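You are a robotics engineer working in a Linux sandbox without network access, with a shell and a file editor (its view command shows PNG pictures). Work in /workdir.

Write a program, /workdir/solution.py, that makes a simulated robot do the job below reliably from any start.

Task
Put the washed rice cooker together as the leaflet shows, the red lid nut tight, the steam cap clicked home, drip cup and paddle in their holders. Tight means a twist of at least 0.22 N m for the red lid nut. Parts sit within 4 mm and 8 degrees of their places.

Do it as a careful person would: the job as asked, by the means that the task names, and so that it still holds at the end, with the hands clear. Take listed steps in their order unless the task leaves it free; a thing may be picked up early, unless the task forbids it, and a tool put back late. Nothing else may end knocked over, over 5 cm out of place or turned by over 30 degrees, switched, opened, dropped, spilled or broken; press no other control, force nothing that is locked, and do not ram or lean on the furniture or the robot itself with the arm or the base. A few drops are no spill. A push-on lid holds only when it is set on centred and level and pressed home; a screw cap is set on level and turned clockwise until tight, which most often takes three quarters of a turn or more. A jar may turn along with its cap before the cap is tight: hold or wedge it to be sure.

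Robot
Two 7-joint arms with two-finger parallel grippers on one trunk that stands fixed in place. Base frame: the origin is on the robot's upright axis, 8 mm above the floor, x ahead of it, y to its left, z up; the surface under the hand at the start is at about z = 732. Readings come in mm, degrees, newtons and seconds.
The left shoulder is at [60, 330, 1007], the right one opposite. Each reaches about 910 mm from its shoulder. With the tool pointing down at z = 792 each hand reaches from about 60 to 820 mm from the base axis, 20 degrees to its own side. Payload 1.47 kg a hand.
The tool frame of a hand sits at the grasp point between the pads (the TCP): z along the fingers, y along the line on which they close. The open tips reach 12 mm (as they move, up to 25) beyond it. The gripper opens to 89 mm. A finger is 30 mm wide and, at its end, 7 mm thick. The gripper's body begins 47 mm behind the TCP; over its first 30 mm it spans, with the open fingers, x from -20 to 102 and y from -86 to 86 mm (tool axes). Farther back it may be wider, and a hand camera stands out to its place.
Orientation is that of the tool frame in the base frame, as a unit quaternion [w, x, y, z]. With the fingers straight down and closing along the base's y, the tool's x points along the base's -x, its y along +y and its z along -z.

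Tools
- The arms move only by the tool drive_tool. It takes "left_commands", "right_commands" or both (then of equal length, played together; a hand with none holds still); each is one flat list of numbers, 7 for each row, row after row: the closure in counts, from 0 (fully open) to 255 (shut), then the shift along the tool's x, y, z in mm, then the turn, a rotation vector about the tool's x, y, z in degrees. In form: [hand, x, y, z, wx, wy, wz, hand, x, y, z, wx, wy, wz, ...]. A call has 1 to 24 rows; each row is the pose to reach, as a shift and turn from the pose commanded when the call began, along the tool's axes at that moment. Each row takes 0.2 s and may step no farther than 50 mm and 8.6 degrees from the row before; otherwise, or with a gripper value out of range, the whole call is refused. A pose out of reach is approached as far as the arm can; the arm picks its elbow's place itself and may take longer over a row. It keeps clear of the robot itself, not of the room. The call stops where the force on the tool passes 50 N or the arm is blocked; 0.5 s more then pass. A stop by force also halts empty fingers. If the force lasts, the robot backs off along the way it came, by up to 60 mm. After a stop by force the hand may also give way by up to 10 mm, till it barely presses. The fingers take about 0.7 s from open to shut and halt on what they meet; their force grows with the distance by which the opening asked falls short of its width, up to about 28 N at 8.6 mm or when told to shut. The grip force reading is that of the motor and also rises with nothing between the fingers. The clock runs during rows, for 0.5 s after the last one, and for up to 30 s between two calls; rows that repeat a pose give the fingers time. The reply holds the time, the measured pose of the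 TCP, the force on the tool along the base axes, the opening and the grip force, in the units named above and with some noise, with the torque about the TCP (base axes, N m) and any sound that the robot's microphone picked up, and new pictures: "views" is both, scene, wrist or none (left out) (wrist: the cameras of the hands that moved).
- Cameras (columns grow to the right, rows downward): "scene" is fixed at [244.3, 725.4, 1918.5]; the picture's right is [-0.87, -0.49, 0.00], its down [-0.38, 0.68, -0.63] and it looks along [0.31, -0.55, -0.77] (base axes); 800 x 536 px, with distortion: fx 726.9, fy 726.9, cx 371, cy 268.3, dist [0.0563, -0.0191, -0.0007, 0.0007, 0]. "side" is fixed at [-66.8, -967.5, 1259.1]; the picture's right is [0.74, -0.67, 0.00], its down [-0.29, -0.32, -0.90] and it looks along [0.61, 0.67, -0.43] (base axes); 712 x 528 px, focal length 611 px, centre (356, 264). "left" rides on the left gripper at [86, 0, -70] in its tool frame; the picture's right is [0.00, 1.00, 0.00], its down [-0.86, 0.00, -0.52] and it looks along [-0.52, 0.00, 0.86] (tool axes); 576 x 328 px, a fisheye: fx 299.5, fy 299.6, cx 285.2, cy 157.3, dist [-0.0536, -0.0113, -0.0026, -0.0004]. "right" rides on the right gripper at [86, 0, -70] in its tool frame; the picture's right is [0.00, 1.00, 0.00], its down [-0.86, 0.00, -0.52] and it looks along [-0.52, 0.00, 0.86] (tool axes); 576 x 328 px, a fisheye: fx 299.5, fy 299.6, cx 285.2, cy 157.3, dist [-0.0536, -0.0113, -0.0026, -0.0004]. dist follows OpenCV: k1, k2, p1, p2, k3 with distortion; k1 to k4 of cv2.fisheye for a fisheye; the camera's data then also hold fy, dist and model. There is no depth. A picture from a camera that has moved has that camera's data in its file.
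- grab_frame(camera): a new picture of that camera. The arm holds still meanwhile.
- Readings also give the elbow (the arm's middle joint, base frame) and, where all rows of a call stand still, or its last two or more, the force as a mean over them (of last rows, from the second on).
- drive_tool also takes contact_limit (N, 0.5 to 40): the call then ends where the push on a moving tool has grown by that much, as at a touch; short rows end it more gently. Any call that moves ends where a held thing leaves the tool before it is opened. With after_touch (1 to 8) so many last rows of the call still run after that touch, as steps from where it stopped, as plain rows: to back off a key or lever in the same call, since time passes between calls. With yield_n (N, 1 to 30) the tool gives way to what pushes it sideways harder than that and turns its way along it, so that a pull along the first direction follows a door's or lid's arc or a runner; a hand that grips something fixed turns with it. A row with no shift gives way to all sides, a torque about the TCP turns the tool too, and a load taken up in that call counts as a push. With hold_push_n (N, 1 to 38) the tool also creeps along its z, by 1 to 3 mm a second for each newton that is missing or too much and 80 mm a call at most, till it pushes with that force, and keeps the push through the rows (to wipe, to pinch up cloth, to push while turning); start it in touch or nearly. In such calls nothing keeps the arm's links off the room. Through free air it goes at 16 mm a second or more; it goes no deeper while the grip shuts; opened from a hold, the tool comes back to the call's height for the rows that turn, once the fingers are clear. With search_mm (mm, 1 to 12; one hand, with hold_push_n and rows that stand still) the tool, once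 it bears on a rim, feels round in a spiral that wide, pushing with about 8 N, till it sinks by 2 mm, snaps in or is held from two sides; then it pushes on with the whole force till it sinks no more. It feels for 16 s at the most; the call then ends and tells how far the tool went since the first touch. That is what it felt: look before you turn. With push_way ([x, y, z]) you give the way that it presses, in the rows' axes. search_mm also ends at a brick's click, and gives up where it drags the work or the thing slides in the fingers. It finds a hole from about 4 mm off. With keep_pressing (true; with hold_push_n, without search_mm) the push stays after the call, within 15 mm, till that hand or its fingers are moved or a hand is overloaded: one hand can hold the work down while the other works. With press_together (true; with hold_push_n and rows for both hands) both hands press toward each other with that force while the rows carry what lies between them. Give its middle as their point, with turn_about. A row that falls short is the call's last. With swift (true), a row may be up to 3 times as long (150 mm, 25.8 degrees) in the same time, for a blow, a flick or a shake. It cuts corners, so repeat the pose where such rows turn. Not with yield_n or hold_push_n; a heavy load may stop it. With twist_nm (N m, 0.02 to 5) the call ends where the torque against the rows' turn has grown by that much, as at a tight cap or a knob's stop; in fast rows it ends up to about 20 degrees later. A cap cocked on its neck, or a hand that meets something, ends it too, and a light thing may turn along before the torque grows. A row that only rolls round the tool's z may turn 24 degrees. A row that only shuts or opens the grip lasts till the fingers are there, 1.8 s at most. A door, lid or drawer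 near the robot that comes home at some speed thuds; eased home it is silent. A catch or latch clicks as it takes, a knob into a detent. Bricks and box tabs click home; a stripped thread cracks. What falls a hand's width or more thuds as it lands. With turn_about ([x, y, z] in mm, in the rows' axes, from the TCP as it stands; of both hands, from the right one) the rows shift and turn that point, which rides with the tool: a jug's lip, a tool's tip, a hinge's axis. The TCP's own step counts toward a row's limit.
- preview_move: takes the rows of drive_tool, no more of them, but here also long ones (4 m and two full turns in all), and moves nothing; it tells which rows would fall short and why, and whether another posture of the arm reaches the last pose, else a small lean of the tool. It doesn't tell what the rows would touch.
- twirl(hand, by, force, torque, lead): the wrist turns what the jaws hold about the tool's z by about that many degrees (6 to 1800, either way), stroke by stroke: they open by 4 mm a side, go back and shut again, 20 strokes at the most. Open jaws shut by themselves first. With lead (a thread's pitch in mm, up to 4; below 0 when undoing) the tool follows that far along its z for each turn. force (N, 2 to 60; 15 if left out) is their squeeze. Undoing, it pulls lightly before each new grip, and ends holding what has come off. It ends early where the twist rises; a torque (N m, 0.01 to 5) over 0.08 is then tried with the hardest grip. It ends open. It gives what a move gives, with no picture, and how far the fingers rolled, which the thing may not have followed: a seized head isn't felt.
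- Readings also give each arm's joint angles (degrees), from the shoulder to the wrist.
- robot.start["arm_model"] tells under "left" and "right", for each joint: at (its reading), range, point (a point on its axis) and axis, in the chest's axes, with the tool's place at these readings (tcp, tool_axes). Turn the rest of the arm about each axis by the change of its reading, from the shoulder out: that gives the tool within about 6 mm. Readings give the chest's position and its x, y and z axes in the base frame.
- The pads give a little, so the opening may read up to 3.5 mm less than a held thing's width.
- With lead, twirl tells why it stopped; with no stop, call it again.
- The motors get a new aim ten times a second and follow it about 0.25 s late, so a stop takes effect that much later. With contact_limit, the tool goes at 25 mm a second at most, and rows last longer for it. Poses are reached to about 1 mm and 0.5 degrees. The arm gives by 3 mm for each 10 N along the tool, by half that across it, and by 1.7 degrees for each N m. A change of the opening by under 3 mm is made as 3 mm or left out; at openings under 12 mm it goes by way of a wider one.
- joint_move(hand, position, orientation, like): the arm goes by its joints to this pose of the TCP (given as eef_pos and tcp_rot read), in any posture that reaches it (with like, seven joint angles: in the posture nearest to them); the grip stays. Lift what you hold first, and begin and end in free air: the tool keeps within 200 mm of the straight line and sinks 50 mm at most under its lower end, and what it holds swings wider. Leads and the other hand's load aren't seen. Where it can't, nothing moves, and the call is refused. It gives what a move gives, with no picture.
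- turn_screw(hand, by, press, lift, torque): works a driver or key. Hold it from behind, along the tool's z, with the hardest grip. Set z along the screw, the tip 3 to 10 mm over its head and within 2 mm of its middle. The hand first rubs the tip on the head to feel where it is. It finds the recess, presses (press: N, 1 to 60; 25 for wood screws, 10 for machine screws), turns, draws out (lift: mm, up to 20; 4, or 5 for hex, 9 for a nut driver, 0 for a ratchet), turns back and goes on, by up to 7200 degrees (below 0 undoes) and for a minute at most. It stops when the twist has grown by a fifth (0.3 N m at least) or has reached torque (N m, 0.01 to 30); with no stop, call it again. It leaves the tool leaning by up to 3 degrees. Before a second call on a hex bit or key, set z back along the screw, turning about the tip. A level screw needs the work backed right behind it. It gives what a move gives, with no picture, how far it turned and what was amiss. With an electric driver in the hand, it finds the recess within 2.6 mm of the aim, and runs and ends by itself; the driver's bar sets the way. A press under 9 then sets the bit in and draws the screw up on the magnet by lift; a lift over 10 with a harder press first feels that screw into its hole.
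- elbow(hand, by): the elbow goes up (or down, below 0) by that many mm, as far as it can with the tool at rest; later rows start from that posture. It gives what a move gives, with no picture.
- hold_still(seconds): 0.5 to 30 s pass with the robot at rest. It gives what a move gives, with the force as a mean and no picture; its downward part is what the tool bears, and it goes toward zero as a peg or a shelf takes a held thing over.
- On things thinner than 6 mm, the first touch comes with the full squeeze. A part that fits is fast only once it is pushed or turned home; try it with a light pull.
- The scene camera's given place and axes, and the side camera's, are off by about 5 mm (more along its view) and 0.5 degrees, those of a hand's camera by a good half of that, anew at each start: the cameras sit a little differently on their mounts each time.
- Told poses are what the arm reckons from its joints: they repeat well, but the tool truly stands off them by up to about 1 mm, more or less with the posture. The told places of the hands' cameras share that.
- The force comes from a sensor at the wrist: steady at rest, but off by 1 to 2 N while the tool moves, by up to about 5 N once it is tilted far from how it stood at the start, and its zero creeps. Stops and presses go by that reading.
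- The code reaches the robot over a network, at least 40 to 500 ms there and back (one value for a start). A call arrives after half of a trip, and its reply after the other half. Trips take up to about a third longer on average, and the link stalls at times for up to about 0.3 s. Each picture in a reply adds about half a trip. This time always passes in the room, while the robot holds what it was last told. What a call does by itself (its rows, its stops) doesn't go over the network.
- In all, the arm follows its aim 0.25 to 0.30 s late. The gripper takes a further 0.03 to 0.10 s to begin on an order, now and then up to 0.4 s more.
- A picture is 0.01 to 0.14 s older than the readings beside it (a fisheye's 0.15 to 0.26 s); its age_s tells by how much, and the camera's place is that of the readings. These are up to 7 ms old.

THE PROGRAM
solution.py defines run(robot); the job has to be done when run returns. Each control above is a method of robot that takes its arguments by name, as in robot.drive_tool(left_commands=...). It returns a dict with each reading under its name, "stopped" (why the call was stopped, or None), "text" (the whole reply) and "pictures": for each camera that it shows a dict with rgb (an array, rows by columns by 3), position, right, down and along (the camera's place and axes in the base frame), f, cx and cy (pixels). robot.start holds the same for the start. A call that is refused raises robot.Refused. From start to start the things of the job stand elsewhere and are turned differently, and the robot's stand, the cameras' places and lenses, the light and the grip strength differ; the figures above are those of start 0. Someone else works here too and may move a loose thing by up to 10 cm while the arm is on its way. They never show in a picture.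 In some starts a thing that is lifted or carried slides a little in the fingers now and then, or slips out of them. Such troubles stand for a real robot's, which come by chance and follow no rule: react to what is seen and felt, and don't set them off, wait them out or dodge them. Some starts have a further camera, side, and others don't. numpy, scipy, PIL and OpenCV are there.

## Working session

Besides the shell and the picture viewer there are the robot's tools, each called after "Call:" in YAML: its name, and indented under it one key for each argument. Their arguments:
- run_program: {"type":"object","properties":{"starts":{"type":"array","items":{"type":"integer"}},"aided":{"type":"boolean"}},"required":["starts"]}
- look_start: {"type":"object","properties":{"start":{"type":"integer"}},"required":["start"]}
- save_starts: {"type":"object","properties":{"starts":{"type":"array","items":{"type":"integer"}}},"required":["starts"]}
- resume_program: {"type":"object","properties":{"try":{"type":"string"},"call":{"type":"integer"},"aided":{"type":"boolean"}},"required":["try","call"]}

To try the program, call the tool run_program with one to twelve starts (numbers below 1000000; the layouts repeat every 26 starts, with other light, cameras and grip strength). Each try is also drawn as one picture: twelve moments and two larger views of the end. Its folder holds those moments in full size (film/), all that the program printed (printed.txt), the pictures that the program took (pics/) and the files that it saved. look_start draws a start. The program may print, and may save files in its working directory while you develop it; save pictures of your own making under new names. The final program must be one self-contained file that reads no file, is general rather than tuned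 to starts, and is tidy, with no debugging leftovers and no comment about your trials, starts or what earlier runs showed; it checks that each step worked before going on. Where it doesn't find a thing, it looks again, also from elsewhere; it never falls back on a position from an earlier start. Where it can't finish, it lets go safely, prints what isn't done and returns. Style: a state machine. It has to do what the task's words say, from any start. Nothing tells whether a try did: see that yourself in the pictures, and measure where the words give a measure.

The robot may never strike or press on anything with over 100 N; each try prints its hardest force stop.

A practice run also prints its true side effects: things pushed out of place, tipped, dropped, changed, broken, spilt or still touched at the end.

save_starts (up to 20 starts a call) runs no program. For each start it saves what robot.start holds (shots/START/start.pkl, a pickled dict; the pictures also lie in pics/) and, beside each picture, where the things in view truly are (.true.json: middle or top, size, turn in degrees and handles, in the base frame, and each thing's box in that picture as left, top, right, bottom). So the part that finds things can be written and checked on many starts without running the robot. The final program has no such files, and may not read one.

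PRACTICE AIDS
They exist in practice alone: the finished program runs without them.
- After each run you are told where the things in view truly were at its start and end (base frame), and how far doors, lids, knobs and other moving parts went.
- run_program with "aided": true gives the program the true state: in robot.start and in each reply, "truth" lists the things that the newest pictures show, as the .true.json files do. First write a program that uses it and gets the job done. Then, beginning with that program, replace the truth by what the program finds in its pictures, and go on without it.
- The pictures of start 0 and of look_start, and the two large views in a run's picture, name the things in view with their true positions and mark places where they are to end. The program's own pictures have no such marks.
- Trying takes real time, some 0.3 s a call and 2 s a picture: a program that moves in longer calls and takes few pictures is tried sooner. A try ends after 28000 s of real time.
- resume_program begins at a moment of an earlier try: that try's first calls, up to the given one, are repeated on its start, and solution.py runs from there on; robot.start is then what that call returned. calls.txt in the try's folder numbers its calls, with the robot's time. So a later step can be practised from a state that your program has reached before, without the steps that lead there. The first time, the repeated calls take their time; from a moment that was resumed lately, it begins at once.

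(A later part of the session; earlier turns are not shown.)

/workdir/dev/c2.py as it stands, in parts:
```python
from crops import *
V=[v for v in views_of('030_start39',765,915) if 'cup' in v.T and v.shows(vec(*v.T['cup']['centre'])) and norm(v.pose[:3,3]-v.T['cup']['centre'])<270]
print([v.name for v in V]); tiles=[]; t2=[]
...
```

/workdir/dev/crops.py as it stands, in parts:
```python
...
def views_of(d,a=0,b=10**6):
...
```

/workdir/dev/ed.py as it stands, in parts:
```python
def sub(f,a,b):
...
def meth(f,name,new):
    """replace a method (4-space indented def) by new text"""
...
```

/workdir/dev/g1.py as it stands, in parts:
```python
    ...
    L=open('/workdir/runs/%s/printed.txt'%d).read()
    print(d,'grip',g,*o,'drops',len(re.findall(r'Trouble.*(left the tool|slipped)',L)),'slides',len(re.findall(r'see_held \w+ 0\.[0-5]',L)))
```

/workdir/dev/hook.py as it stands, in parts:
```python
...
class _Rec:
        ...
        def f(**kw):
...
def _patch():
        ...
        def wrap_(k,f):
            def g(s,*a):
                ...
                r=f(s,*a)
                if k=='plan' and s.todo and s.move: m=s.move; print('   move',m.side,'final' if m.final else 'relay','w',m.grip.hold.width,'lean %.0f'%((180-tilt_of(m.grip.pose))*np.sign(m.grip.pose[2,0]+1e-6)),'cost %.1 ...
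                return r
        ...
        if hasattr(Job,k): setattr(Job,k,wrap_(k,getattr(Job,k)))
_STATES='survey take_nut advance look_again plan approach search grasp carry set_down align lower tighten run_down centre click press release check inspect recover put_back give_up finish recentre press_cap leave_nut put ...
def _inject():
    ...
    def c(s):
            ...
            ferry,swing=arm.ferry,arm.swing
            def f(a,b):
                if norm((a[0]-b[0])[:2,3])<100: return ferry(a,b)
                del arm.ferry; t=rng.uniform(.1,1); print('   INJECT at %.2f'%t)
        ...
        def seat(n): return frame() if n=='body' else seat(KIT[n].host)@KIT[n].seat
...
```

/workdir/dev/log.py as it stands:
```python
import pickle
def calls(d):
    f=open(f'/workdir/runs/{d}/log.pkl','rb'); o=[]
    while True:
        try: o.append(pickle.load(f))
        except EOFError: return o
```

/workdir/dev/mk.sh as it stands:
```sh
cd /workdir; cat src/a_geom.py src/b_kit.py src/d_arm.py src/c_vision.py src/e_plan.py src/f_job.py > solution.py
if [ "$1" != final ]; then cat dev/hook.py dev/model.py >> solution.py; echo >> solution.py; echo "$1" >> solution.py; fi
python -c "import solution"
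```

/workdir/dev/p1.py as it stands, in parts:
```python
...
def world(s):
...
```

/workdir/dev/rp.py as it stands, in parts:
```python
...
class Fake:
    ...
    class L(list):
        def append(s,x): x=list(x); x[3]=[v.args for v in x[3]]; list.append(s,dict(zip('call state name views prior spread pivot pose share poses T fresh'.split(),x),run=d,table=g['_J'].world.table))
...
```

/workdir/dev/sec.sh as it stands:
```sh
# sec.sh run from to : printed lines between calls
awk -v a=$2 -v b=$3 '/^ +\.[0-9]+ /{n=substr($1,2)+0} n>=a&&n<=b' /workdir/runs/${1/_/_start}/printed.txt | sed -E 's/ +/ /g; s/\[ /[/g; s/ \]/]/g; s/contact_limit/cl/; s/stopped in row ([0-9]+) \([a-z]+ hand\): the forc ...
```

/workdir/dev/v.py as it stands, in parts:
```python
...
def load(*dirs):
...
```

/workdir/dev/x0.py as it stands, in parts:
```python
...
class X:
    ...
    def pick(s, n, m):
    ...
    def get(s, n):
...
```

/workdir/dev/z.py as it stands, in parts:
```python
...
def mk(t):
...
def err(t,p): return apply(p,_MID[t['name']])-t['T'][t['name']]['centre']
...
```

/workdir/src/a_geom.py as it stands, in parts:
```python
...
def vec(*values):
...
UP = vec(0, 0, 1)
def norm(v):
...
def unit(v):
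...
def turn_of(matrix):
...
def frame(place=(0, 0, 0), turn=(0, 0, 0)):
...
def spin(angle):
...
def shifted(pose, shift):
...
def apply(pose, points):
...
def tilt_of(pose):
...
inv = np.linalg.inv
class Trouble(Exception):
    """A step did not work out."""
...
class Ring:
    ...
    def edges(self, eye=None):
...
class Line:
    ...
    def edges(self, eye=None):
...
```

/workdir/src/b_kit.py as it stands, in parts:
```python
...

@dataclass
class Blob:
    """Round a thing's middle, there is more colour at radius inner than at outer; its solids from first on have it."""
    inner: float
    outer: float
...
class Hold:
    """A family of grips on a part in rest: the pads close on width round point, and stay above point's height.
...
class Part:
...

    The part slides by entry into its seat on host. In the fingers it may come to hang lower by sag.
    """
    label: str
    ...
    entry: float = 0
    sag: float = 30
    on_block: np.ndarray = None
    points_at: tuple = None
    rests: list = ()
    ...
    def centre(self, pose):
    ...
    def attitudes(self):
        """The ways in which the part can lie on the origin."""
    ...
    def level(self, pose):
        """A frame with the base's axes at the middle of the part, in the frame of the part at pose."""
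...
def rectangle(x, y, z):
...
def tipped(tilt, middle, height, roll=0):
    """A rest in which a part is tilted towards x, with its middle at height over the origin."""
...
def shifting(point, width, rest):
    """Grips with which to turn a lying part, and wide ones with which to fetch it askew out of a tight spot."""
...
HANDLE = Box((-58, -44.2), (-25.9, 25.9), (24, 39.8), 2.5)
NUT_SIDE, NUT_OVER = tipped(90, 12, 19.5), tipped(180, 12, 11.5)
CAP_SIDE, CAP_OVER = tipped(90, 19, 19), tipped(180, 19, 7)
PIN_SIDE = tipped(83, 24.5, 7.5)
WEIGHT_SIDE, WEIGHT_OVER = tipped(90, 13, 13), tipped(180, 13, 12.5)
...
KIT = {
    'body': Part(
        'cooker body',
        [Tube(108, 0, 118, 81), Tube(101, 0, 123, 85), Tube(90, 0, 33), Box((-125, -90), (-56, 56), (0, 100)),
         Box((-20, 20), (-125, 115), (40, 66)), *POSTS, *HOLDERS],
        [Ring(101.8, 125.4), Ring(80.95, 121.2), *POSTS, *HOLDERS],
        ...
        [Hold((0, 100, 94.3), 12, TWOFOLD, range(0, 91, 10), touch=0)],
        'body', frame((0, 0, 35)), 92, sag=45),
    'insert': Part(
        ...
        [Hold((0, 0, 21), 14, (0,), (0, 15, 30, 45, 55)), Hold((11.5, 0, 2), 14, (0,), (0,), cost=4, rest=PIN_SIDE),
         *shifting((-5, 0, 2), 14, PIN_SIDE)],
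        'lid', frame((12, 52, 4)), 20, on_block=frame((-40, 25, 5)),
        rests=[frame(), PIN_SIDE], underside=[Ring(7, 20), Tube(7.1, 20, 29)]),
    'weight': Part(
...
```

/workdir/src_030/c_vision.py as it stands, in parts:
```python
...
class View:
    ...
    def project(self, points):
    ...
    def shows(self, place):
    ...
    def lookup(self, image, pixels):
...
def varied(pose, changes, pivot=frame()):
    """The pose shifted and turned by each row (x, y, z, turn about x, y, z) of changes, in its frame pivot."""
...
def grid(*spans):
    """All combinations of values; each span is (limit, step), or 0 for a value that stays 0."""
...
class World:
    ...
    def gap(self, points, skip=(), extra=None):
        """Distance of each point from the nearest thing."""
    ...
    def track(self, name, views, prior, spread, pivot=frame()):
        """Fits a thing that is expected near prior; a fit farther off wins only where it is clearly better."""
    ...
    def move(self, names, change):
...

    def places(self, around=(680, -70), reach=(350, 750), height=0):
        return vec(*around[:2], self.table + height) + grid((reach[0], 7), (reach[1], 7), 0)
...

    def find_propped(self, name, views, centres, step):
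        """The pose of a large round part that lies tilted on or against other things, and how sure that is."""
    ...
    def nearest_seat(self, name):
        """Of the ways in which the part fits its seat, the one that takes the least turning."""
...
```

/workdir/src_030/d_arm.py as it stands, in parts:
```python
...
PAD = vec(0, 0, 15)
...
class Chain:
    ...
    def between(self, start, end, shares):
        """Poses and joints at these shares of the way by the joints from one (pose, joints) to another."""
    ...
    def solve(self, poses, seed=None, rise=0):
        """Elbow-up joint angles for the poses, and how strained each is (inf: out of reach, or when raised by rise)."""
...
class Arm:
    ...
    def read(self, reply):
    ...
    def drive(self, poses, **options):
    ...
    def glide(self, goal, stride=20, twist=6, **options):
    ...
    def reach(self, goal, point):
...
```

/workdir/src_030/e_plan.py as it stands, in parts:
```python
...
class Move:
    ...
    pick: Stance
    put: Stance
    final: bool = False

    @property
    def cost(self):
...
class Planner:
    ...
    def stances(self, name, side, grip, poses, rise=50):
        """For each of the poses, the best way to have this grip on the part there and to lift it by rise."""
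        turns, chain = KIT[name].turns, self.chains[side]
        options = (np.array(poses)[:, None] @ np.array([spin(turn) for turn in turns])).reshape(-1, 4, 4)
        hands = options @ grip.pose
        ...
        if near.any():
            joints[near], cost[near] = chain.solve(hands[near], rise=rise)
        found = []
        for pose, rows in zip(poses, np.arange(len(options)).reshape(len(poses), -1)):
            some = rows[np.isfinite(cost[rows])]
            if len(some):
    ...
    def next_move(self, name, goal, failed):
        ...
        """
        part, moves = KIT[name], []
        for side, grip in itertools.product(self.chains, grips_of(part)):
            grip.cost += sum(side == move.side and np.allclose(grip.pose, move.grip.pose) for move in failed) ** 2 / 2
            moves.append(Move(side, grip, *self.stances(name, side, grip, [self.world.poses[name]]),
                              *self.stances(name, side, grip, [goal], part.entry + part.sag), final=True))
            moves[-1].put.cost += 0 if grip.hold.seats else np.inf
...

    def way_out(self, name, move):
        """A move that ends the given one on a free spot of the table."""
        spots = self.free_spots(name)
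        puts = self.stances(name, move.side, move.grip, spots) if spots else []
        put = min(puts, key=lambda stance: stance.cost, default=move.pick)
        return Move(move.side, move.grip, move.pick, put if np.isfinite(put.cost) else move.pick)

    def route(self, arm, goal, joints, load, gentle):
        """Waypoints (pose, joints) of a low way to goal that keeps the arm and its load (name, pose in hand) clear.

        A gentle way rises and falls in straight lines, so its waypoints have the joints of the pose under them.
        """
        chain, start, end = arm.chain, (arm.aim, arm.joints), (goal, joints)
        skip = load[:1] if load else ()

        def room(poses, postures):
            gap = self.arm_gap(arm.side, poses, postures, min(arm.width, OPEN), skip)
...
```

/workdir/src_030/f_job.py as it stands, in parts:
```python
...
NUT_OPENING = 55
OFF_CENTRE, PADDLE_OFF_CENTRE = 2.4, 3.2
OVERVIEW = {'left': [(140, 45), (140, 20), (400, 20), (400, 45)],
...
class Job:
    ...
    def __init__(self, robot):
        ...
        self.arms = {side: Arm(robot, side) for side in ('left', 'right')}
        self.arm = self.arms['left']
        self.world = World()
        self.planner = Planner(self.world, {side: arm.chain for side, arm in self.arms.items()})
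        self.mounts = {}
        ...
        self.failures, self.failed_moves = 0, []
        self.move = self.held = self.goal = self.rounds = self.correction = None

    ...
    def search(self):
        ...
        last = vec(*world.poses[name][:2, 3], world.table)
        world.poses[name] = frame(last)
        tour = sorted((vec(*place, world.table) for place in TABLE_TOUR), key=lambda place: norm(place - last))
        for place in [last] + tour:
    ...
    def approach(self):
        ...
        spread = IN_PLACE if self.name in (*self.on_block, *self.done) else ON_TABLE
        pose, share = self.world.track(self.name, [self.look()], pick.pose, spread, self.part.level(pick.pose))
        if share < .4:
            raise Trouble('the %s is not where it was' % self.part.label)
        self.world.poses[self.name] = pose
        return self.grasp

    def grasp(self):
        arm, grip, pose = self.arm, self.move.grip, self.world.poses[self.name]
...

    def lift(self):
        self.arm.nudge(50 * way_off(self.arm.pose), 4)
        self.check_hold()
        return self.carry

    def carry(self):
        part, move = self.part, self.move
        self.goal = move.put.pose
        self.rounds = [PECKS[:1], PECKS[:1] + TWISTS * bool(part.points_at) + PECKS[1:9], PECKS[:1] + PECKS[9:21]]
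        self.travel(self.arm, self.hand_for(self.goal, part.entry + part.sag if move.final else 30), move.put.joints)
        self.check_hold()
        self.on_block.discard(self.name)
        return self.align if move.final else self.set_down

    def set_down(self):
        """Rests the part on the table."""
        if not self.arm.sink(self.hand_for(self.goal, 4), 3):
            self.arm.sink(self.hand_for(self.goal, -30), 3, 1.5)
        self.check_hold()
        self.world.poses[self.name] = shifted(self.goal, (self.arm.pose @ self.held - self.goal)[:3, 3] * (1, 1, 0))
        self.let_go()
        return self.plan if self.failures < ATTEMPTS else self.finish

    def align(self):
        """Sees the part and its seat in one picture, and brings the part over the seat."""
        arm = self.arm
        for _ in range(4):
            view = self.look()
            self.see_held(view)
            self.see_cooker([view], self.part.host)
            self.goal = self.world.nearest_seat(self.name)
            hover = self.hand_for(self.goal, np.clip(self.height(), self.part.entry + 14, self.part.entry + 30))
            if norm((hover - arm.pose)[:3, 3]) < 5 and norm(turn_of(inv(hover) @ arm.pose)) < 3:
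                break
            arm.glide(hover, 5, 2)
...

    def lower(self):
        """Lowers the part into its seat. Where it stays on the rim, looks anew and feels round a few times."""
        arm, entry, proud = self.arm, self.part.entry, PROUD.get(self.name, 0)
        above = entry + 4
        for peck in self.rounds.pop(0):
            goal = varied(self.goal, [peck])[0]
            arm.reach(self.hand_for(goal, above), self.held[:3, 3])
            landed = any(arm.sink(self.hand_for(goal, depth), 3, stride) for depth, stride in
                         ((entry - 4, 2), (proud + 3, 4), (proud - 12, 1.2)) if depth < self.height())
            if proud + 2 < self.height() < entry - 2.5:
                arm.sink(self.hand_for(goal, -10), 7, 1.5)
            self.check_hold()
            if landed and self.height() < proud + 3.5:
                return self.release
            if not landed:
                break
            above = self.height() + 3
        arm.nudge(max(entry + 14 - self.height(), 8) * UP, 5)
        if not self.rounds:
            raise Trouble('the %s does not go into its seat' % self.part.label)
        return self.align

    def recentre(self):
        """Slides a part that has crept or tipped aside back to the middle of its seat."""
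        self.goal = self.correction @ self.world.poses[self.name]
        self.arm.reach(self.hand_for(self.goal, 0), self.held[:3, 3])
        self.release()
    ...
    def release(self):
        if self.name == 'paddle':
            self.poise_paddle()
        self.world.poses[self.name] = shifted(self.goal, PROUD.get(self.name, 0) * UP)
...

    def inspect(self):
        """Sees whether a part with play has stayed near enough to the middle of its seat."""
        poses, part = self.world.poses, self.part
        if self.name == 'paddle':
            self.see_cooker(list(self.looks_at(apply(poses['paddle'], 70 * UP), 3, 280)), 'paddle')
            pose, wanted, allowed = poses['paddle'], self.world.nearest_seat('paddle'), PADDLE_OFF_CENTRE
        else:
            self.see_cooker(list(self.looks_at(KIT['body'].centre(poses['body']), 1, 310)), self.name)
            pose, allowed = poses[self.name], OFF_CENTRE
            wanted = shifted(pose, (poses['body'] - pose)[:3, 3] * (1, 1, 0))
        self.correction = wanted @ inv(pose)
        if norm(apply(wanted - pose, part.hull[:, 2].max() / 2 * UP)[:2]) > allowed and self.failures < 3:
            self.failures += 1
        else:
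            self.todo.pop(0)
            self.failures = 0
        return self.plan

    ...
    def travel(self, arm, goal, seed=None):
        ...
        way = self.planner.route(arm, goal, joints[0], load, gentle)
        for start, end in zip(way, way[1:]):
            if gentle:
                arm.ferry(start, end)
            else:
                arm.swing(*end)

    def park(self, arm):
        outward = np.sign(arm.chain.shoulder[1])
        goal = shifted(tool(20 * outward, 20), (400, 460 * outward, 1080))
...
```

View /workdir/dev/a.png

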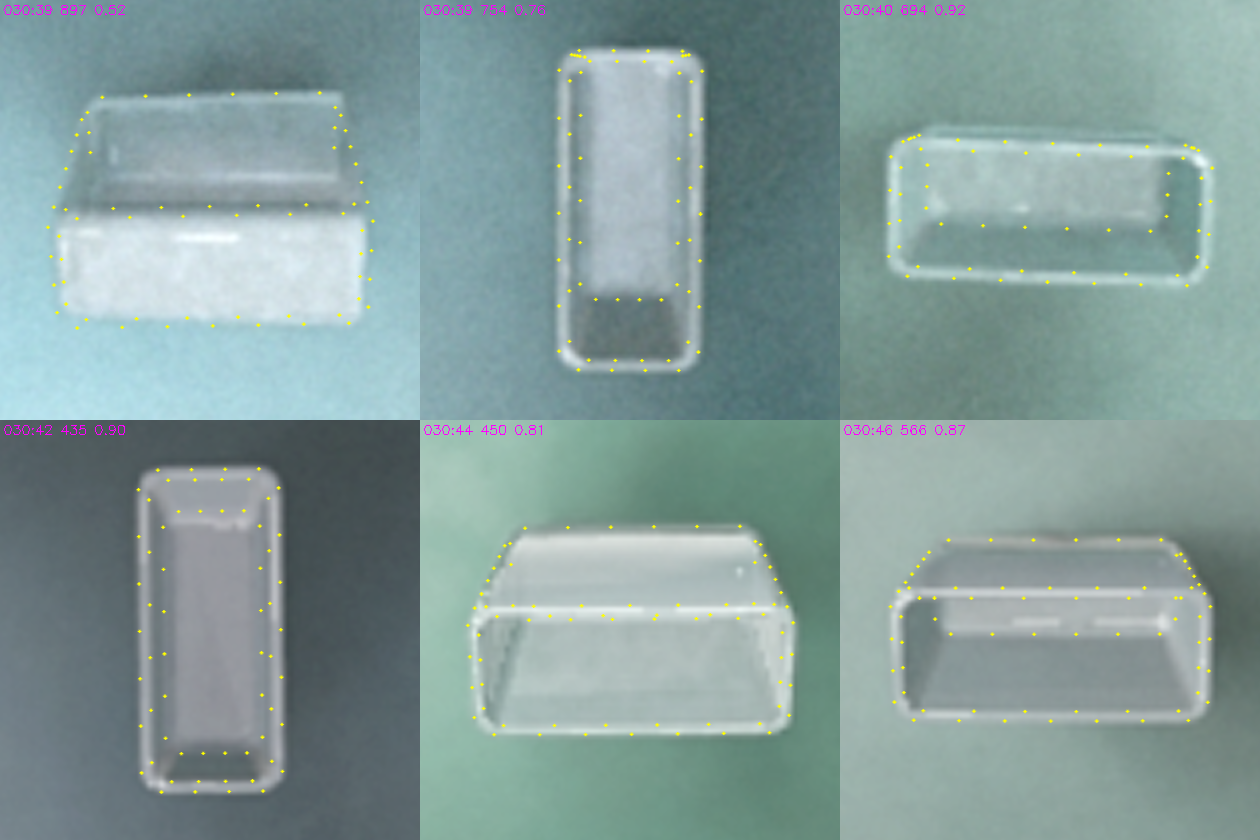

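```bash
cd /workdir/dev; cat > c3.py <<'E'
from z import *
from crops import views_of
def rimmed(v,q):
    rim=rectangle(24,10,47.5).edges(); out=np.cross(rim[:,3:],UP)
    px=v.project(apply(q,rim[:,None,:3]+out[:,None]*np.r_[-5,-4,-1.5:1.6:.5][:,None])); L=v.lookup(v.log,px).mean(2); ok=v.lookup(v.clear,px).all(1)
    return np.median((L[:,2:].max(1)-L[:,:2].max(1))[ok]) if ok.any() else np.nan
def sides(v,p):
    o=[]; eye=v.pose[:3,3]
    for a in (0,90,-90,180):
        q=varied(p,[(0,0,0,0,a,0)],frame(24*UP))[0]; cs=unit(eye-apply(q,48*UP))@q[:3,2]
        o.append('%5.2f@%5.2f'%(rimmed(v,q),cs) if cs>.1 else '     -     ')
    return o
for r in sorted(glob.glob('cache/030*')):
    for t in pickle.load(open(r,'rb')):
        if t['name']!='cup' or 'cup' not in t['fresh'] or norm(err(t,t['prior']))>8 or t['state']=='see_held': continue
        vs,w=mk(t); o=sides(vs[0],t['pose'])
        print(t['run'],t['call'],t['state'][:3],'tilt %2d/%2d'%(tilt_of(t['pose']),t['T']['cup']['tilt']),*o)
        if t['run'][-2:]=='39' and t['call'] in (826,879):
            for v in views_of('030_start39',t['call']-(45 if t['call']==826 else 23),t['call']-1):
                if v.shows(t['pose'][:3,3]): print('    ',v.name,'%d'%norm(v.pose[:3,3]-t['pose'][:3,3]),*sides(v,t['pose']))
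E
python c3.py
```

```text
030_start39 754 app tilt  0/ 0  0.07@ 0.99      -           -           -     
030_start39 826 app tilt 89/89  0.11@ 0.37      -           -           -     
     786 243      -           -           -           -     
     792 478      -           -       0.14@ 0.66  0.10@ 0.25
     798 320  0.13@ 0.36      -       0.06@ 0.26      -     
     801 287      -           -       0.06@ 0.45      -     
     807 378  0.02@ 0.19      -       0.05@ 0.19      -     
     810 366      -           -       0.05@ 0.38  0.07@ 0.17
     813 324      -           -           -           -     
     816 235      -           -           -           -     
     819 223      -           -       0.04@ 0.17  0.08@ 0.19
     823 224      -      -0.07@ 0.20      -       0.05@ 0.17
030_start39 842 app tilt 90/89      -           -           -           -     
030_start39 879 app tilt 89/89      -           -           -           -     
     859 359      -           -      -0.03@ 0.14  0.01@ 0.16
     862 382      -           -           -      -0.01@ 0.54
     865 338      -      -0.04@ 0.26      -           -     
     868 232      -           -           -           -     
     872 219      -           -           -       0.02@ 0.29
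     876 233      -      -0.01@ 0.30      -           -     
030_start39 897 app tilt  0/89 -0.06@ 0.85      -           -           -     
030_start39 914 sig tilt  0/89 -0.11@ 0.83      -           -           -     
030_start40 653 app tilt  0/ 0  0.13@ 0.99      -           -           -     
030_start40 694 app tilt  0/ 0  0.34@ 0.99      -           -           -     
030_start40 712 sig tilt  0/ 0  0.36@ 0.97      -           -           -     
030_start41 764 app tilt  0/ 0  0.07@ 0.99      -           -           -     
030_start41 825 app tilt  0/ 0  0.24@ 0.88      -           -           -     
030_start41 846 sig tilt  0/ 0  0.20@ 0.85      -           -           -     
030_start42 435 app tilt  0/ 0  0.10@ 1.00      -           -           -     
030_start42 458 app tilt  0/ 0  0.38@ 0.96      -           -           -     
030_start42 488 sig tilt  0/ 0  0.25@ 0.93      -           -           -     
030_start43 783 app tilt  0/ 0  0.21@ 0.99      -           -           -     
030_start43 805 app tilt  0/ 0  0.31@ 0.84      -           -           -     
030_start43 826 sig tilt  0/ 0  0.22@ 0.81      -           -           -     
030_start44 432 app tilt  0/ 0  0.07@ 0.99      -           -           -     
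030_start44 450 app tilt  0/ 0  0.15@ 0.92      -           -           -     
030_start44 467 sig tilt  0/ 0  0.26@ 0.89      -           -           -     
030_start45 635 app tilt  0/ 0  0.08@ 1.00      -           -           -     
030_start45 657 app tilt  0/ 0  0.32@ 0.96      -           -           -     
030_start45 682 sig tilt  0/ 0  0.24@ 0.93      -           -           -     
030_start46 566 app tilt  0/ 0  0.21@ 0.96      -           -           -     
030_start46 597 sig tilt  0/ 0  0.23@ 0.92      -           -           -     
030_start48 435 app tilt  0/ 0  0.16@ 0.99      -           -           -     
030_start48 453 app tilt  0/ 0  0.17@ 0.94      -           -           -     
030_start48 476 sig tilt  0/ 0  0.18@ 0.91      -           -           -     
```

```bash
cd /workdir; bash dev/sec.sh 030_40 63 125 140 | grep -v "^ \.[0-9]* . \[" | head -70
```

```text
== carry ['pot'] call 64 t 138 cpu 33
== align ['pot'] call 65 t 140 cpu 33
 track see_held pot 0.20 d [0.8 -0.2 0.9] [0.4 -2.3 -0.4] err [1.4 9.7 75.3] yaw 16.0 tilt 2.1/34 | prior err [1.6 9.4 75.8] yaw 15.5 tilt 0
 hunt pot 0.32 err [1. 36.7 29.7] yaw 17.2 tilt 22.6/34
 hunt pot 0.39 err [-19. 27.2 94.2] yaw 18.8 tilt 23.6/34
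Trouble: the inner pot does not sit in the fingers as it should
== recover ['pot'] call 67 t 142 cpu 36
== search ['pot'] call 69 t 148 cpu 36
 .70 r J [25 25 0 84 0 49 0] [677.5 -35.3 1006.5] F [0 -0.2 0.1] T0.01 w 26.1 
 .74 r J [0 14 2 113 70 54 -114] [627.9 -166.7 967.2] F [-0.1 -0.2 -0.3] T0.01 w 88.8 
 .77 r J [51 14 -2 113 -70 54 114] [544. 10 967.4] F [-0.3 0.1 -0.1] T-0.01 w 88.8 
 track follow body 0.39 d [-1.6 0.5 -0.2] [0 0 -0.1] err [0.6 0.2 1.] yaw -0.6 tilt 0.0/0 | prior err [2.3 0 1.2] yaw -0.5 tilt 0.0/0
 hunt body 0.39 err [0.6 0.3 1.] yaw -0.6 tilt 0.0/0
 track sight pot 0.21 d [1.3 -0.2 -0.5] [0 0 -0.2] err [2.3 9.8 -61.9] yaw 15.2 tilt 0.0/29 | prior err [1. 9.8 -61.3] yaw 15.5 tilt 0.0/29
 find pot 0.42 err [-2.6 -3.2 0.] yaw 6.9 tilt 33.0/29 propped
 .80 r J [-20 -39 -1 139 0 60 -1] [399.6 -460.4 1079.5] F [-0.6 -0.1 0.] T0.01 w 88.8 
 .81 l J [39 29 -2 87 -65 52 105] [693.1 22.1 1005.1] F [11.4 23.8 38.5] T0.23 w 22.8 
 .85 l J [-2 27 1 82 60 59 -93] [741.9 185.8 1057.5] F [-0.1 0.1 -0.3] T0.01 w 88.8 
 .86 l J [-2 32 4 88 65 53 -104] [742.1 185.2 966.4] F [-0.5 0.6 -0.3] T0.04 w 88.8 
 .89 l J [20 25 0 95 0 22 0] [736. 83.2 997.2] F [0 0.2 -0.2] T-0.05 w 88.8 
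 track sight pot 0.28 d [-1. -0.2 -0.6] [0 0 -0.7] err [-4. 64.5 -56.9] yaw 22.8 tilt 0.0/23 | prior err [-3. 64.8 -56.3] yaw 23.5 tilt 0.0/
 find pot 0.54 err [15.5 41.5 -97.1] yaw -57.3 tilt 34.9/23 propped
 .92 l J [-21 -39 0 139 0 60 -1] [399.3 460.3 1080.3] F [-0.6 -0.4 -0.2] T-0.01 w 88.8 
 .93 r J [11 46 1 51 -1 61 0] [804.2 -180 1006.7] F [-0.7 0.4 -0.2] T-0.03 w 88.8 
 .96 r J [-12 26 3 97 67 53 -107] [723.8 -295.1 966.4] F [-0.6 0.1 -0.5] T-0.06 w 88.8 
 .99 r J [35 22 -4 95 -64 55 101] [686.7 -115.8 1016.1] F [-7.1 -14.1 11.7] T0.29 w 89.1 
 .100 r J [33 26 -2 97 -68 54 107] [686.8 -113.5 971.5] F [-5.5 -12.7 4.9] T0.27 w 89.1 
 track sight pot 0.21 d [-0.7 -1.5 0.1] [0 0 0.8] err [-29.4 9.2 -73.2] yaw 36.3 tilt 0.0/4 | prior err [-29. 10.8 -73.3] yaw 35.5 tilt 0.0/
 find pot 0.11 err [37.2 -179.1 -107.7] yaw 28.8 tilt 0.0/4
 find pot 0.42 err [-25.6 -52.7 -84.9] yaw -45.0 tilt 6.8/4 propped
 .103 r J [-20 -39 0 139 0 60 -1] [400.3 -460 1079.7] F [-0.5 0.4 -0.1] T-0.02 w 88.8 
 .104 l J [30 -6 1 125 0 39 0] [503.8 59.2 1006.7] F [-0.1 0.1 0.2] T-0.01 w 88.8 
 .107 l J [63 -12 4 142 -66 61 121] [365.6 27.8 966.4] F [0.3 0.5 -0.3] T-0.11 w 88.8 
 .110 l J [0 -11 -4 142 66 61 -122] [468.3 194.2 966.9] F [-0.1 0.3 -0.4] T0.02 w 88.8 
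 track follow body 0.33 d [-1.1 1. -0.1] [0 0 0.1] err [-31. 17.8 1.1] yaw 17.5 tilt 0.0/0 | prior err [-29.7 17. 1.2] yaw 17.5 tilt 0.0/0
 hunt body 0.70 err [0.5 1.6 1.6] yaw -0.6 tilt 0.0/0
 track follow block 1.00 d [-2.5 -1.5 -1.1] [0 0 0.1] err [-1.9 -0.7 -0.4] yaw 1.0 tilt 0.0/0 | prior err [0.8 0.3 0.7] yaw 0.9 tilt 0.0/0
 track sight pot 0.76 d [0.7 2.8 0.1] [0 0 -0.6] err [1.6 1.3 1.1] yaw 16.8 tilt 0.0/0 | prior err [0.5 -1.3 1.1] yaw 17.4 tilt 0.0/0
== advance ['pot'] call 112 t 250 cpu 63
The inner pot is in place.
== plan ['insert'] call 112 t 250 cpu 63
 .113 l J [-21 -39 0 138 0 60 -1] [400.2 460.1 1080.1] F [0.3 0.1 0.1] T-0.02 w 88.8 
 move right final w 16 lean 22 cost 0.9 [45. 56. 0 66. 0 36. -1.] [24. 37. 0 92. -3. 29. 6.]
== approach ['insert'] call 113 t 256 cpu 63
 .114 r J [44 48 0 69 0 41 0] [600.2 199.9 881.7] F [-0.4 0.3 -0.5] T-0.02 w 88.8 
 track approach insert 0.97 d [-1.8 1.2 -0.7] [0 0 0.] err [0.3 0.8 0.] yaw 0.0 tilt 0.0/0 | prior err [2.1 -0.4 0.7] yaw 0.0 tilt 0.0/0
== grasp ['insert'] call 116 t 260 cpu 63
== carry ['insert'] call 122 t 272 cpu 63
== align ['insert'] call 125 t 282 cpu 63
 track see_held insert 0.83 d [-0.7 0.3 0.1] [0.2 0.6 -0.1] err [-0.2 0.1 0.1] yaw 0.0 tilt 0.5/0 | prior err [0.1 0.5 0.5] yaw 0.0 tilt 0.1
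 track sight body 0.88 d [-0.6 -1.6 -0.8] [0 0 -0.] err [-0.4 0.2 0.8] yaw -0.6 tilt 0.0/0 | prior err [0.5 1.6 1.6] yaw -0.6 tilt 0.0/0
 track sight pot 0.54 d [-0.8 -0.2 -0.2] [0 0 -0.8] err [0 -0.2 0.2] yaw 16.0 tilt 0.0/0 | prior err [0.8 -0.1 0.4] yaw 16.8 tilt 0.0/0
== lower ['insert'] call 127 t 283 cpu 63
```

```bash
cd /workdir/dev; bash sec.sh 030_40 62 65 150; python - <<'E'
from ed import *
# kit
sub('b','''    The part slides by entry into its seat on host. In the fingers it may come to hang lower by sag.
''','''    The part slides by entry into its seat on host. It is carried at slant, and may come to hang lower by sag.
''')
sub('b','''    sag: float = 30
''','''    sag: float = 30
    slant: np.ndarray = field(default_factory=frame)
''')
sub('b',"'body', frame((0, 0, 35)), 92, sag=45),","'body', frame((0, 0, 35)), 92, sag=35, slant=POT_SLANT),")
sub('b','''NUT_SIDE, NUT_OVER =''','''POT_SLANT = frame((0, -76, 0), (12, 0, 0)) @ frame((0, 79, 0))  # held level by one ear, it prises the fingers open
NUT_SIDE, NUT_OVER =''')
sub('b','PIN_SIDE = tipped(83, 24.5, 7.5)','PIN_SIDE, PIN_OVER = tipped(83, 24.5, 7.5), tipped(180, 24.5, 4.5)')
sub('b','''         *shifting((-5, 0, 2), 14, PIN_SIDE)],''','''         *shifting((-5, 0, 2), 14, PIN_SIDE),
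         Hold((-9, 0, 10), 9, (0,), (55, 62, 68), cost=2, seats=False, rest=PIN_OVER)],''')
sub('b','rests=[frame(), PIN_SIDE]','rests=[frame(), PIN_SIDE, PIN_OVER]')
# arm
meth('d','ferry','''
    def ferry(self, start, end, **options):
        """Goes from one (pose, joints) to another, starting and ending softly so that a load is not shaken loose."""
        probe, _ = self.chain.between(start, end, np.linspace(0, 1, 11))
        steps = inv(probe[:-1]) @ probe[1:]
        count = 3 + 10 * max(norm(steps[:, :3, 3]).max() / 20, norm(turn_of(steps)).max() / 4.5)
        legs = math.ceil(count / 24)
        eased = np.sin(np.linspace(0, math.pi / 2, 1 + math.ceil(count / legs))[1:]) ** 2
        for leg in range(legs):
            self.drive(self.chain.between(start, end, (leg + eased) / legs)[0], **options)
            self.check_way()
''')
# vision
sub('c','''    def find_propped(self''','''    def opens_up(self, view, pose):
        """Whether the top of the cup at pose is its mouth, which has a bright rim."""
        rim = rectangle(24, 10, 47.5).edges()[:, None]
        across = rim[..., :3] + np.cross(rim[..., 3:], UP) * np.r_[-5, -4, -1.5:2:.5][:, None]
        shade = view.lookup(view.log, view.project(apply(pose, across))).mean(2)
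        return np.median(shade[:, 2:].max(1) - shade[:, :2].max(1)) > .02

    def find_propped(self''')
sub('c','''    def places(self, around''','''    def let_fall(self, name):
        """Takes a lost part to lie on whatever is under its last place."""
        part, place = KIT[name], self.poses[name][:2, 3]
        for height in range(200, -1, -10):
            self.poses[name] = frame((*place, self.table + height)) @ part.attitudes()[0]
            if self.gap(apply(self.poses[name], part.hull), (name,)).min() < 8:
                break

    def places(self, around''')
# planner
sub('e','''    put: Stance
    final: bool = False
''','''    put: Stance
    kind: str = 'relay'
    hover: float = 30
''')
sub('e','''@dataclass
class Move:
''','''@dataclass
class Move:
    """It ends in the part's 'seat', at a 'relay' on the way there or, after trouble, 'aside'."""
''')
sub('e','''            joints[near], cost[near] = chain.solve(hands[near], rise=rise)
''','''            joints[near], cost[near] = chain.solve(hands[near], rise=rise)
            if tilt_of(part.slant):
                cost[near] += chain.solve(options[near] @ part.slant @ grip.pose, joints[near], rise)[1] / 4
''')
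sub('e','''        turns, chain = KIT[name].turns, self.chains[side]
        options = (np.array(poses)[:, None] @ np.array([spin(turn) for turn in turns])).reshape(-1, 4, 4)''','''        part, chain = KIT[name], self.chains[side]
        options = (np.array(poses)[:, None] @ np.array([spin(turn) for turn in part.turns])).reshape(-1, 4, 4)''')
sub('e','''        part, moves = KIT[name], []
''','''        part, moves = KIT[name], []
        hover = part.entry + part.sag
''')
sub('e','[goal], part.entry + part.sag), final=True))',"[goal], hover), 'seat', hover))")
meth('e','way_out','''
    def way_out(self, name, move):
        """A move that ends the given one on a free spot of the table, from high enough for the part to hang anyhow."""
        spots = self.free_spots(name)
        hover = min(norm(apply(inv(move.grip.pose), KIT[name].hull) - PAD).max() + 15, 180)
        puts = self.stances(name, move.side, move.grip, spots, hover) if spots else []
        put = min(puts, key=lambda stance: stance.cost, default=move.pick)
        return Move(move.side, move.grip, move.pick, put if np.isfinite(put.cost) else move.pick, 'aside', hover)

    def way_up(self, name, pose, up):
        """The shortest shift along the table after which nothing is in the way of lifting the part along up."""
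        shifts = np.array(grid((32, 8), (32, 8), 0))
        column = apply(pose, KIT[name].hull) + np.arange(5, 130, 12)[:, None, None] * up
        gaps = self.world.gap(column + shifts[:, None, None], (name,)).min((1, 2))
        return shifts[(np.minimum(gaps, 8) - norm(shifts) / 8).argmax()]
''')
# job
sub('f','''        world.poses[name] = frame(last)
''','''        world.let_fall(name)
''')
sub('f','''        pose, share = self.world.track(self.name, [self.look()], pick.pose, spread, self.part.level(pick.pose))
        if share < .4:
            raise Trouble('the %s is not where it was' % self.part.label)
''','''        view = self.look()
        pose, share = self.world.track(self.name, [view], pick.pose, spread, self.part.level(pick.pose))
        if share < .4:
            raise Trouble('the %s is not where it was' % self.part.label)
        if self.name == 'cup' and self.failures and tilt_of(pose) < 10 and not self.world.opens_up(view, pose):
            return self.turn_cup
''')
sub('f','''    def grasp(self):''','''    def turn_cup(self):
        """The cup looks much the same on any narrow side, so after a fall these are tried in turn."""
        self.world.poses['cup'] = self.world.poses['cup'] @ tipped(90, self.part.middle, self.part.middle)
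        self.failures += 1
        return self.plan if self.failures < ATTEMPTS else self.finish

    def grasp(self):''')
meth('f','lift','''
    def lift(self):
        """Raises the part; on the table, it is first drawn out from under anything that overhangs it."""
        arm, part, pose = self.arm, self.part, self.world.poses[self.name]
        up = way_off(arm.pose)
        if self.name not in self.on_block and tilt_of(pose @ inv(self.move.grip.hold.rest)) < 5 \\
                and apply(pose, part.hull)[:, 2].min() < self.world.table + 5:
            aside = self.planner.way_up(self.name, pose @ part.slant, up)
            arm.glide(self.hand_for(shifted(pose @ part.slant, aside), 2), 4, 1.5)
        arm.nudge(50 * up, 4)
        self.check_hold()
        return self.carry
''')
sub('f','''        self.travel(self.arm, self.hand_for(self.goal, part.entry + part.sag if move.final else 30), move.put.joints)
''','''        self.travel(self.arm, self.hand_for(self.goal @ part.slant, move.hover), move.put.joints)
''')
sub('f',"return self.align if move.final else self.set_down","return self.align if move.kind == 'seat' else self.set_down")
meth('f','set_down','''
    def set_down(self):
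        """Rests the part on the table."""
        arm, slant = self.arm, self.part.slant
        if not arm.sink(self.hand_for(self.goal @ slant, 4), 3):
            arm.sink(self.hand_for(self.goal, -30), 3, 1.5)
        if tilt_of(slant):
            arm.glide(self.hand_for(arm.pose @ self.held @ inv(slant), 1), 4, 1.5, contact_limit=5)
        self.check_hold()
        self.world.poses[self.name] = shifted(self.goal, (arm.pose @ self.held - self.goal)[:3, 3] * (1, 1, 0))
        self.let_go()
        if self.failures >= ATTEMPTS:
            return self.finish
        return self.plan if self.move.kind == 'relay' else self.search
''')
sub('f','''            hover = self.hand_for(self.goal, np.clip(self.height(), self.part.entry + 14, self.part.entry + 30))
''','''            hover = self.hand_for(self.goal @ part.slant, np.clip(self.height(), part.entry + 14, part.entry + 30))
''')
sub('f','''        arm = self.arm
        for _ in range(4):
            view = self.look()''','''        arm, part = self.arm, self.part
        for _ in range(4):
            view = self.look()''')
sub('f','self.see_cooker([view], self.part.host)','self.see_cooker([view], part.host)')
meth('f','lower','''
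    def lower(self):
        """Lowers the part into its seat. Where it stays on the rim, looks anew and feels round a few times."""
        arm, entry, slant, proud = self.arm, self.part.entry, self.part.slant, PROUD.get(self.name, 0)
        above = entry + 4
        for peck in self.rounds.pop(0):
            goal = varied(self.goal, [peck])[0]
            arm.reach(self.hand_for(goal @ slant, above), self.held[:3, 3])
            caught = tilt_of(slant) > 0 and not self.tip_in(goal)
            landed = caught or any(arm.sink(self.hand_for(goal, depth), 3, stride) for depth, stride in
                                   ((entry - 4, 2), (proud + 3, 4), (proud - 12, 1.2)) if depth < self.height())
            if not caught and proud + 2 < self.height() < entry - 2.5:
                arm.sink(self.hand_for(goal, -10), 7, 1.5)
            self.check_hold()
            if landed and self.height() < proud + 3.5:
                return self.release
            if not landed:
                break
            if not tilt_of(slant):
                above = self.height() + 3
        arm.glide(self.hand_for(goal @ slant, max(entry + 14, above + 5)), 5, 1.5)
        if not self.rounds:
            raise Trouble('the %s does not go into its seat' % self.part.label)
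        return self.align
''')
sub('f','''        self.goal = self.correction @ self.world.poses[self.name]
''','''        self.goal = self.world.centred(self.name)
''')
sub('f','self.move = self.held = self.goal = self.rounds = self.correction = None','self.move = self.held = self.goal = self.rounds = None')
meth('f','inspect','''
    def inspect(self):
        """Sees whether a part with play has stayed near enough to the middle of its seat."""
        poses, name = self.world.poses, self.name
        if name == 'paddle':
            views, allowed = self.looks_at(apply(poses[name], 70 * UP), 3, 280), PADDLE_OFF_CENTRE
        else:
            views, allowed = self.looks_at(KIT['body'].centre(poses['body']), 1, 310), OFF_CENTRE
        self.see_cooker(list(views), name)
        off = apply(self.world.centred(name) - poses[name], self.part.hull[:, 2].max() / 2 * UP)
        if norm(off[:2]) > allowed and self.failures < 3:
            self.failures += 1
        else:
            self.todo.pop(0)
            self.failures = 0
        return self.plan
''')
sub('f','OFF_CENTRE, PADDLE_OFF_CENTRE = 2.4, 3.2','OFF_CENTRE, PADDLE_OFF_CENTRE = 2.4, 3.7')
sub('f','''        for start, end in zip(way, way[1:]):
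            if gentle:
                arm.ferry(start, end)
            else:
                arm.swing(*end)
''','''        for start, end in zip(way, way[1:]):
            if not gentle:
                arm.swing(*end)
            elif unit((start[0] - end[0])[:3, 3])[2] > .7:
                arm.ferry(start, end, contact_limit=8)
            else:
                arm.ferry(start, end)
''')
meth('f','poise_paddle','''
    def tip_in(self, goal):
        """Dips the low edge of a slanted part into its seat and levels it on the way down; tells whether it got in."""
        arm, part = self.arm, self.part
        return not arm.sink(self.hand_for(goal @ part.slant, part.entry - 4), 3, 2) \\
            and arm.glide(self.hand_for(goal, part.entry - 40), 4, 1, contact_limit=6)

    def poise_paddle(self):
        """The paddle does not stand by itself, so it is leant on the holder's outer wall; more so after a failure."""
        outward = np.sign((self.goal - self.world.poses['body'])[:3, 3] @ self.goal[:3, 0])
        change = outward * vec(2.4, 0, 0, 0, 1 + .5 * (self.failures > 1), 0)
        self.goal = varied(self.goal, [change], frame(self.part.entry * UP))[0]
        self.arm.reach(self.hand_for(self.goal, self.height() + .5), self.held[:3, 3])
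''')
open('/workdir/src/c_vision.py','a').write('')
s=open('/workdir/src/c_vision.py').read().rstrip('\n')+'''

    def centred(self, name):
        """The middle of the play that a seated part has."""
        pose = self.poses[name]
        if KIT[name].host == 'body':
            return self.nearest_seat(name)
        return shifted(pose, (self.poses['body'] - pose)[:3, 3] * (1, 1, 0))


'''
open('/workdir/src/c_vision.py','w').write(s)
sub('dev/hook.py',"'final' if m.final else 'relay'","m.kind")
sub('dev/hook.py',"def f(a,b):\n                if norm((a[0]-b[0])[:2,3])<100: return ferry(a,b)","def f(a,b,**o):\n                if norm((a[0]-b[0])[:2,3])<100: return ferry(a,b,**o)")
sub('dev/hook.py',"press_cap leave_nut put_aside","press_cap leave_nut put_aside turn_cup")
E
cat p1.py; cat p3.py; grep -n final p1.py p3.py rep.py
```

```text
 .62 r [180 -14.7 0 27.9 0 0 0.] {'cl': 4} [661.7 26.3 989.3] F [-0.2 -0.2 0.2] T0.01 w 26.1 
 .63 r [255. 0 0 0 0 0 0.] [662. 25.9 989.2] F [0.7 -0.8 0.] T0.08 w 13.2 
 .64 r [255. 23.4 -0.1 -44.2 0 0 0.] [664.6 8.9 1036.3] F [-0.1 0 -4.6] T0.00 w 13.2 
== carry ['pot'] call 64 t 138 cpu 33
 .65 r [255. -7.4 -50.7 10.3 -17.1 1.9 -10.] [655.8 60.5 1041.5] F [-0.1 -0.1 -4.7] T-0.03 w 17.5 
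== align ['pot'] call 65 t 140 cpu 33
 track see_held pot 0.20 d [0.8 -0.2 0.9] [0.4 -2.3 -0.4] err [1.4 9.7 75.3] yaw 16.0 tilt 2.1/34 | prior err [1.6 9.4 75.8] yaw 15.5 tilt 0.3/34
 hunt pot 0.32 err [1. 36.7 29.7] yaw 17.2 tilt 22.6/34
 hunt pot 0.39 err [-19. 27.2 94.2] yaw 18.8 tilt 23.6/34
Trouble: the inner pot does not sit in the fingers as it should
== recover ['pot'] call 67 t 142 cpu 36
from v import *
exec(open('/workdir/src/e_plan.py').read())
def world(s):
    st=pickle.load(open(f'/workdir/shots/{s}/start.pkl','rb')); d=things(s)
    w=World(); p=Planner(w,{k:Chain(st,k) for k in('left','right')})
    w.poses={n:tpose(n,d[k]) for n,k in NAMES.items() if k in d}; w.table=w.poses['body'][2,3]
    if 'block' not in w.poses: w.poses['block']=w.poses['paddle']@frame((-35,0,-5))
    p.mark_table(); return w,p
if __name__=='__main__':
  for s in range(int(sys.argv[1]),int(sys.argv[2])):
    w,p=world(s); o=[]; t=time.time()
    for n in ORDER:
        goal=w.seat_of(n)
        if n in sys.argv[3:] or len(sys.argv)==3:
          o.append(n+':')
          for k in range(3):
            try: m=p.next_move(n,goal,[])
            except Trouble: o[-1]+='--'; break
            o[-1]+=f'{m.side[0]}{(180-tilt_of(m.grip.pose))*np.sign(m.grip.pose[2,0]+1e-6):.0f}'+(f'w{m.grip.hold.width:.0f}h{bearing(m.grip.pose[:3,1])+90:.0f}' if n=='cup' else '')+f'/{m.cost:.0f}'+'!'*int(min(m.pick.joints[5],m.put.joints[5])<10); w.poses[n]=m.put.pose
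            if m.final: break
            o[-1]+='>'
        w.poses[n]=goal
    print(s,*o,'%.1f'%(time.time()-t))
from p1 import *
rng=np.random.default_rng(int(sys.argv[1]))
for n in sys.argv[3:]:
  for ri,rest in enumerate(KIT[n].rests):
    if tilt_of(rest)<1: continue
    o=[]; t=time.time()
    for k in range(int(sys.argv[2])):
        s=rng.integers(26); w,p=world(s); a=w.poses[n][:3,3].copy()
        for m in ORDER[:ORDER.index(n)]: w.poses[m]=w.seat_of(m)
        goal=w.seat_of(n)
        while True:
            q=a+(goal[:3,3]-a)*rng.random()+rng.normal(0,50,3); q[2]=w.table
            w.poses[n]=frame(q,(0,0,rng.uniform(0,360)))@rest
            if w.gap(apply(w.poses[n],KIT[n].hull),(n,)).min()>3: break
        o.append('[%d g%.0f]'%(s,w.gap(apply(w.poses[n],KIT[n].hull),(n,)).min()))
        for k in range(5):
            try: m=p.next_move(n,goal,[])
            except Trouble: o[-1]+='--'; break
            o[-1]+=f'{m.side[0]}{(180-tilt_of(m.grip.pose))*np.sign(m.grip.pose[2,0]+1e-6):.0f}/{m.cost:.0f}'+'!'*int(min(m.pick.joints[5],m.put.joints[5])<10); w.poses[n]=m.put.pose
            if m.final: break
            o[-1]+='>(%.0f)'%tilt_of(m.put.pose)
    print(n,ri,'%.0f'%tilt_of(rest),*o,'%.0fs'%(time.time()-t),flush=True)
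p1.py:20:            if m.final: break
p3.py:20:            if m.final: break
```

```bash
cd /workdir/dev; sed -i "s/if m.final: break/if m.kind=='seat': break/" p1.py p3.py; python p1.py 0 26 pot | tr '\n' ';'; echo; python p3.py 1 8 pin
```

```text
0 pot:l50/9 1.7;1 pot:l40/7 1.5;2 pot:l50/9 1.6;3 pot:r40/9! 1.6;4 pot:l50/9! 1.6;5 pot:l40/7 1.7;6 pot:l50/9 1.6;7 pot:l40/7 1.6;8 pot:l40/7 1.6;9 pot:l30/7 1.5;10 pot:l40/7 1.6;11 pot:l50/10! 1.6;12 pot:l40/7 1.6;13 pot:l40/8 1.6;14 pot:l50/9 1.5;15 pot:l50/10! 1.5;16 pot:l30/7 1.6;17 pot:l50/10 1.5;18 pot:l40/7 1.5;19 pot:l60/14 1.5;20 pot:l40/7 1.7;21 pot:l40/7 1.6;22 pot:l40/7 1.6;23 pot:l50/9 1.5;24 pot:l40/7 1.6;25 pot:l40/7 1.6;
pin 1 83 [12 g32]l133/13>(83)r83/9 [13 g89]r83/10 [25 g41]l83/10 [3 g36]l84/17>(83)r83/9 [24 g8]-- [7 g86]r-33/11>(0)r15/1 [9 g68]l-83/7>(83)l83/9 [1 g102]l83/9 36s
pin 2 180 [1 g51]-- [17 g42]-- [12 g35]-- [17 g32]-- [9 g81]-- [16 g46]-- [19 g17]-- [25 g52]-- 30s
```

```bash
cd /workdir/dev; python - <<'E'
from ed import *
sub('b','Hold((-9, 0, 10), 9, (0,), (55, 62, 68)','Hold((-14, 0, 1.5), 9, (0,), (50, 55, 62)')
E
python p3.py 1 8 pin | tail -1; cd ..; bash dev/mk.sh "_ONLY=['pot']"
```

```text
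pin 2 180 [1 g51]l-118/8>(83)r83/9 [17 g42]l-118/7>(83)r83/9 [12 g35]l-118/8>(83)r83/9 [17 g32]l-118/7>(83)r83/9 [9 g81]l-118/8>(83)l83/9 [16 g46]l-118/7>(83)r83/9 [19 g17]l-118/7>(83)r83/9 [25 g52]l-118/8>(83)r83/9 53s
```

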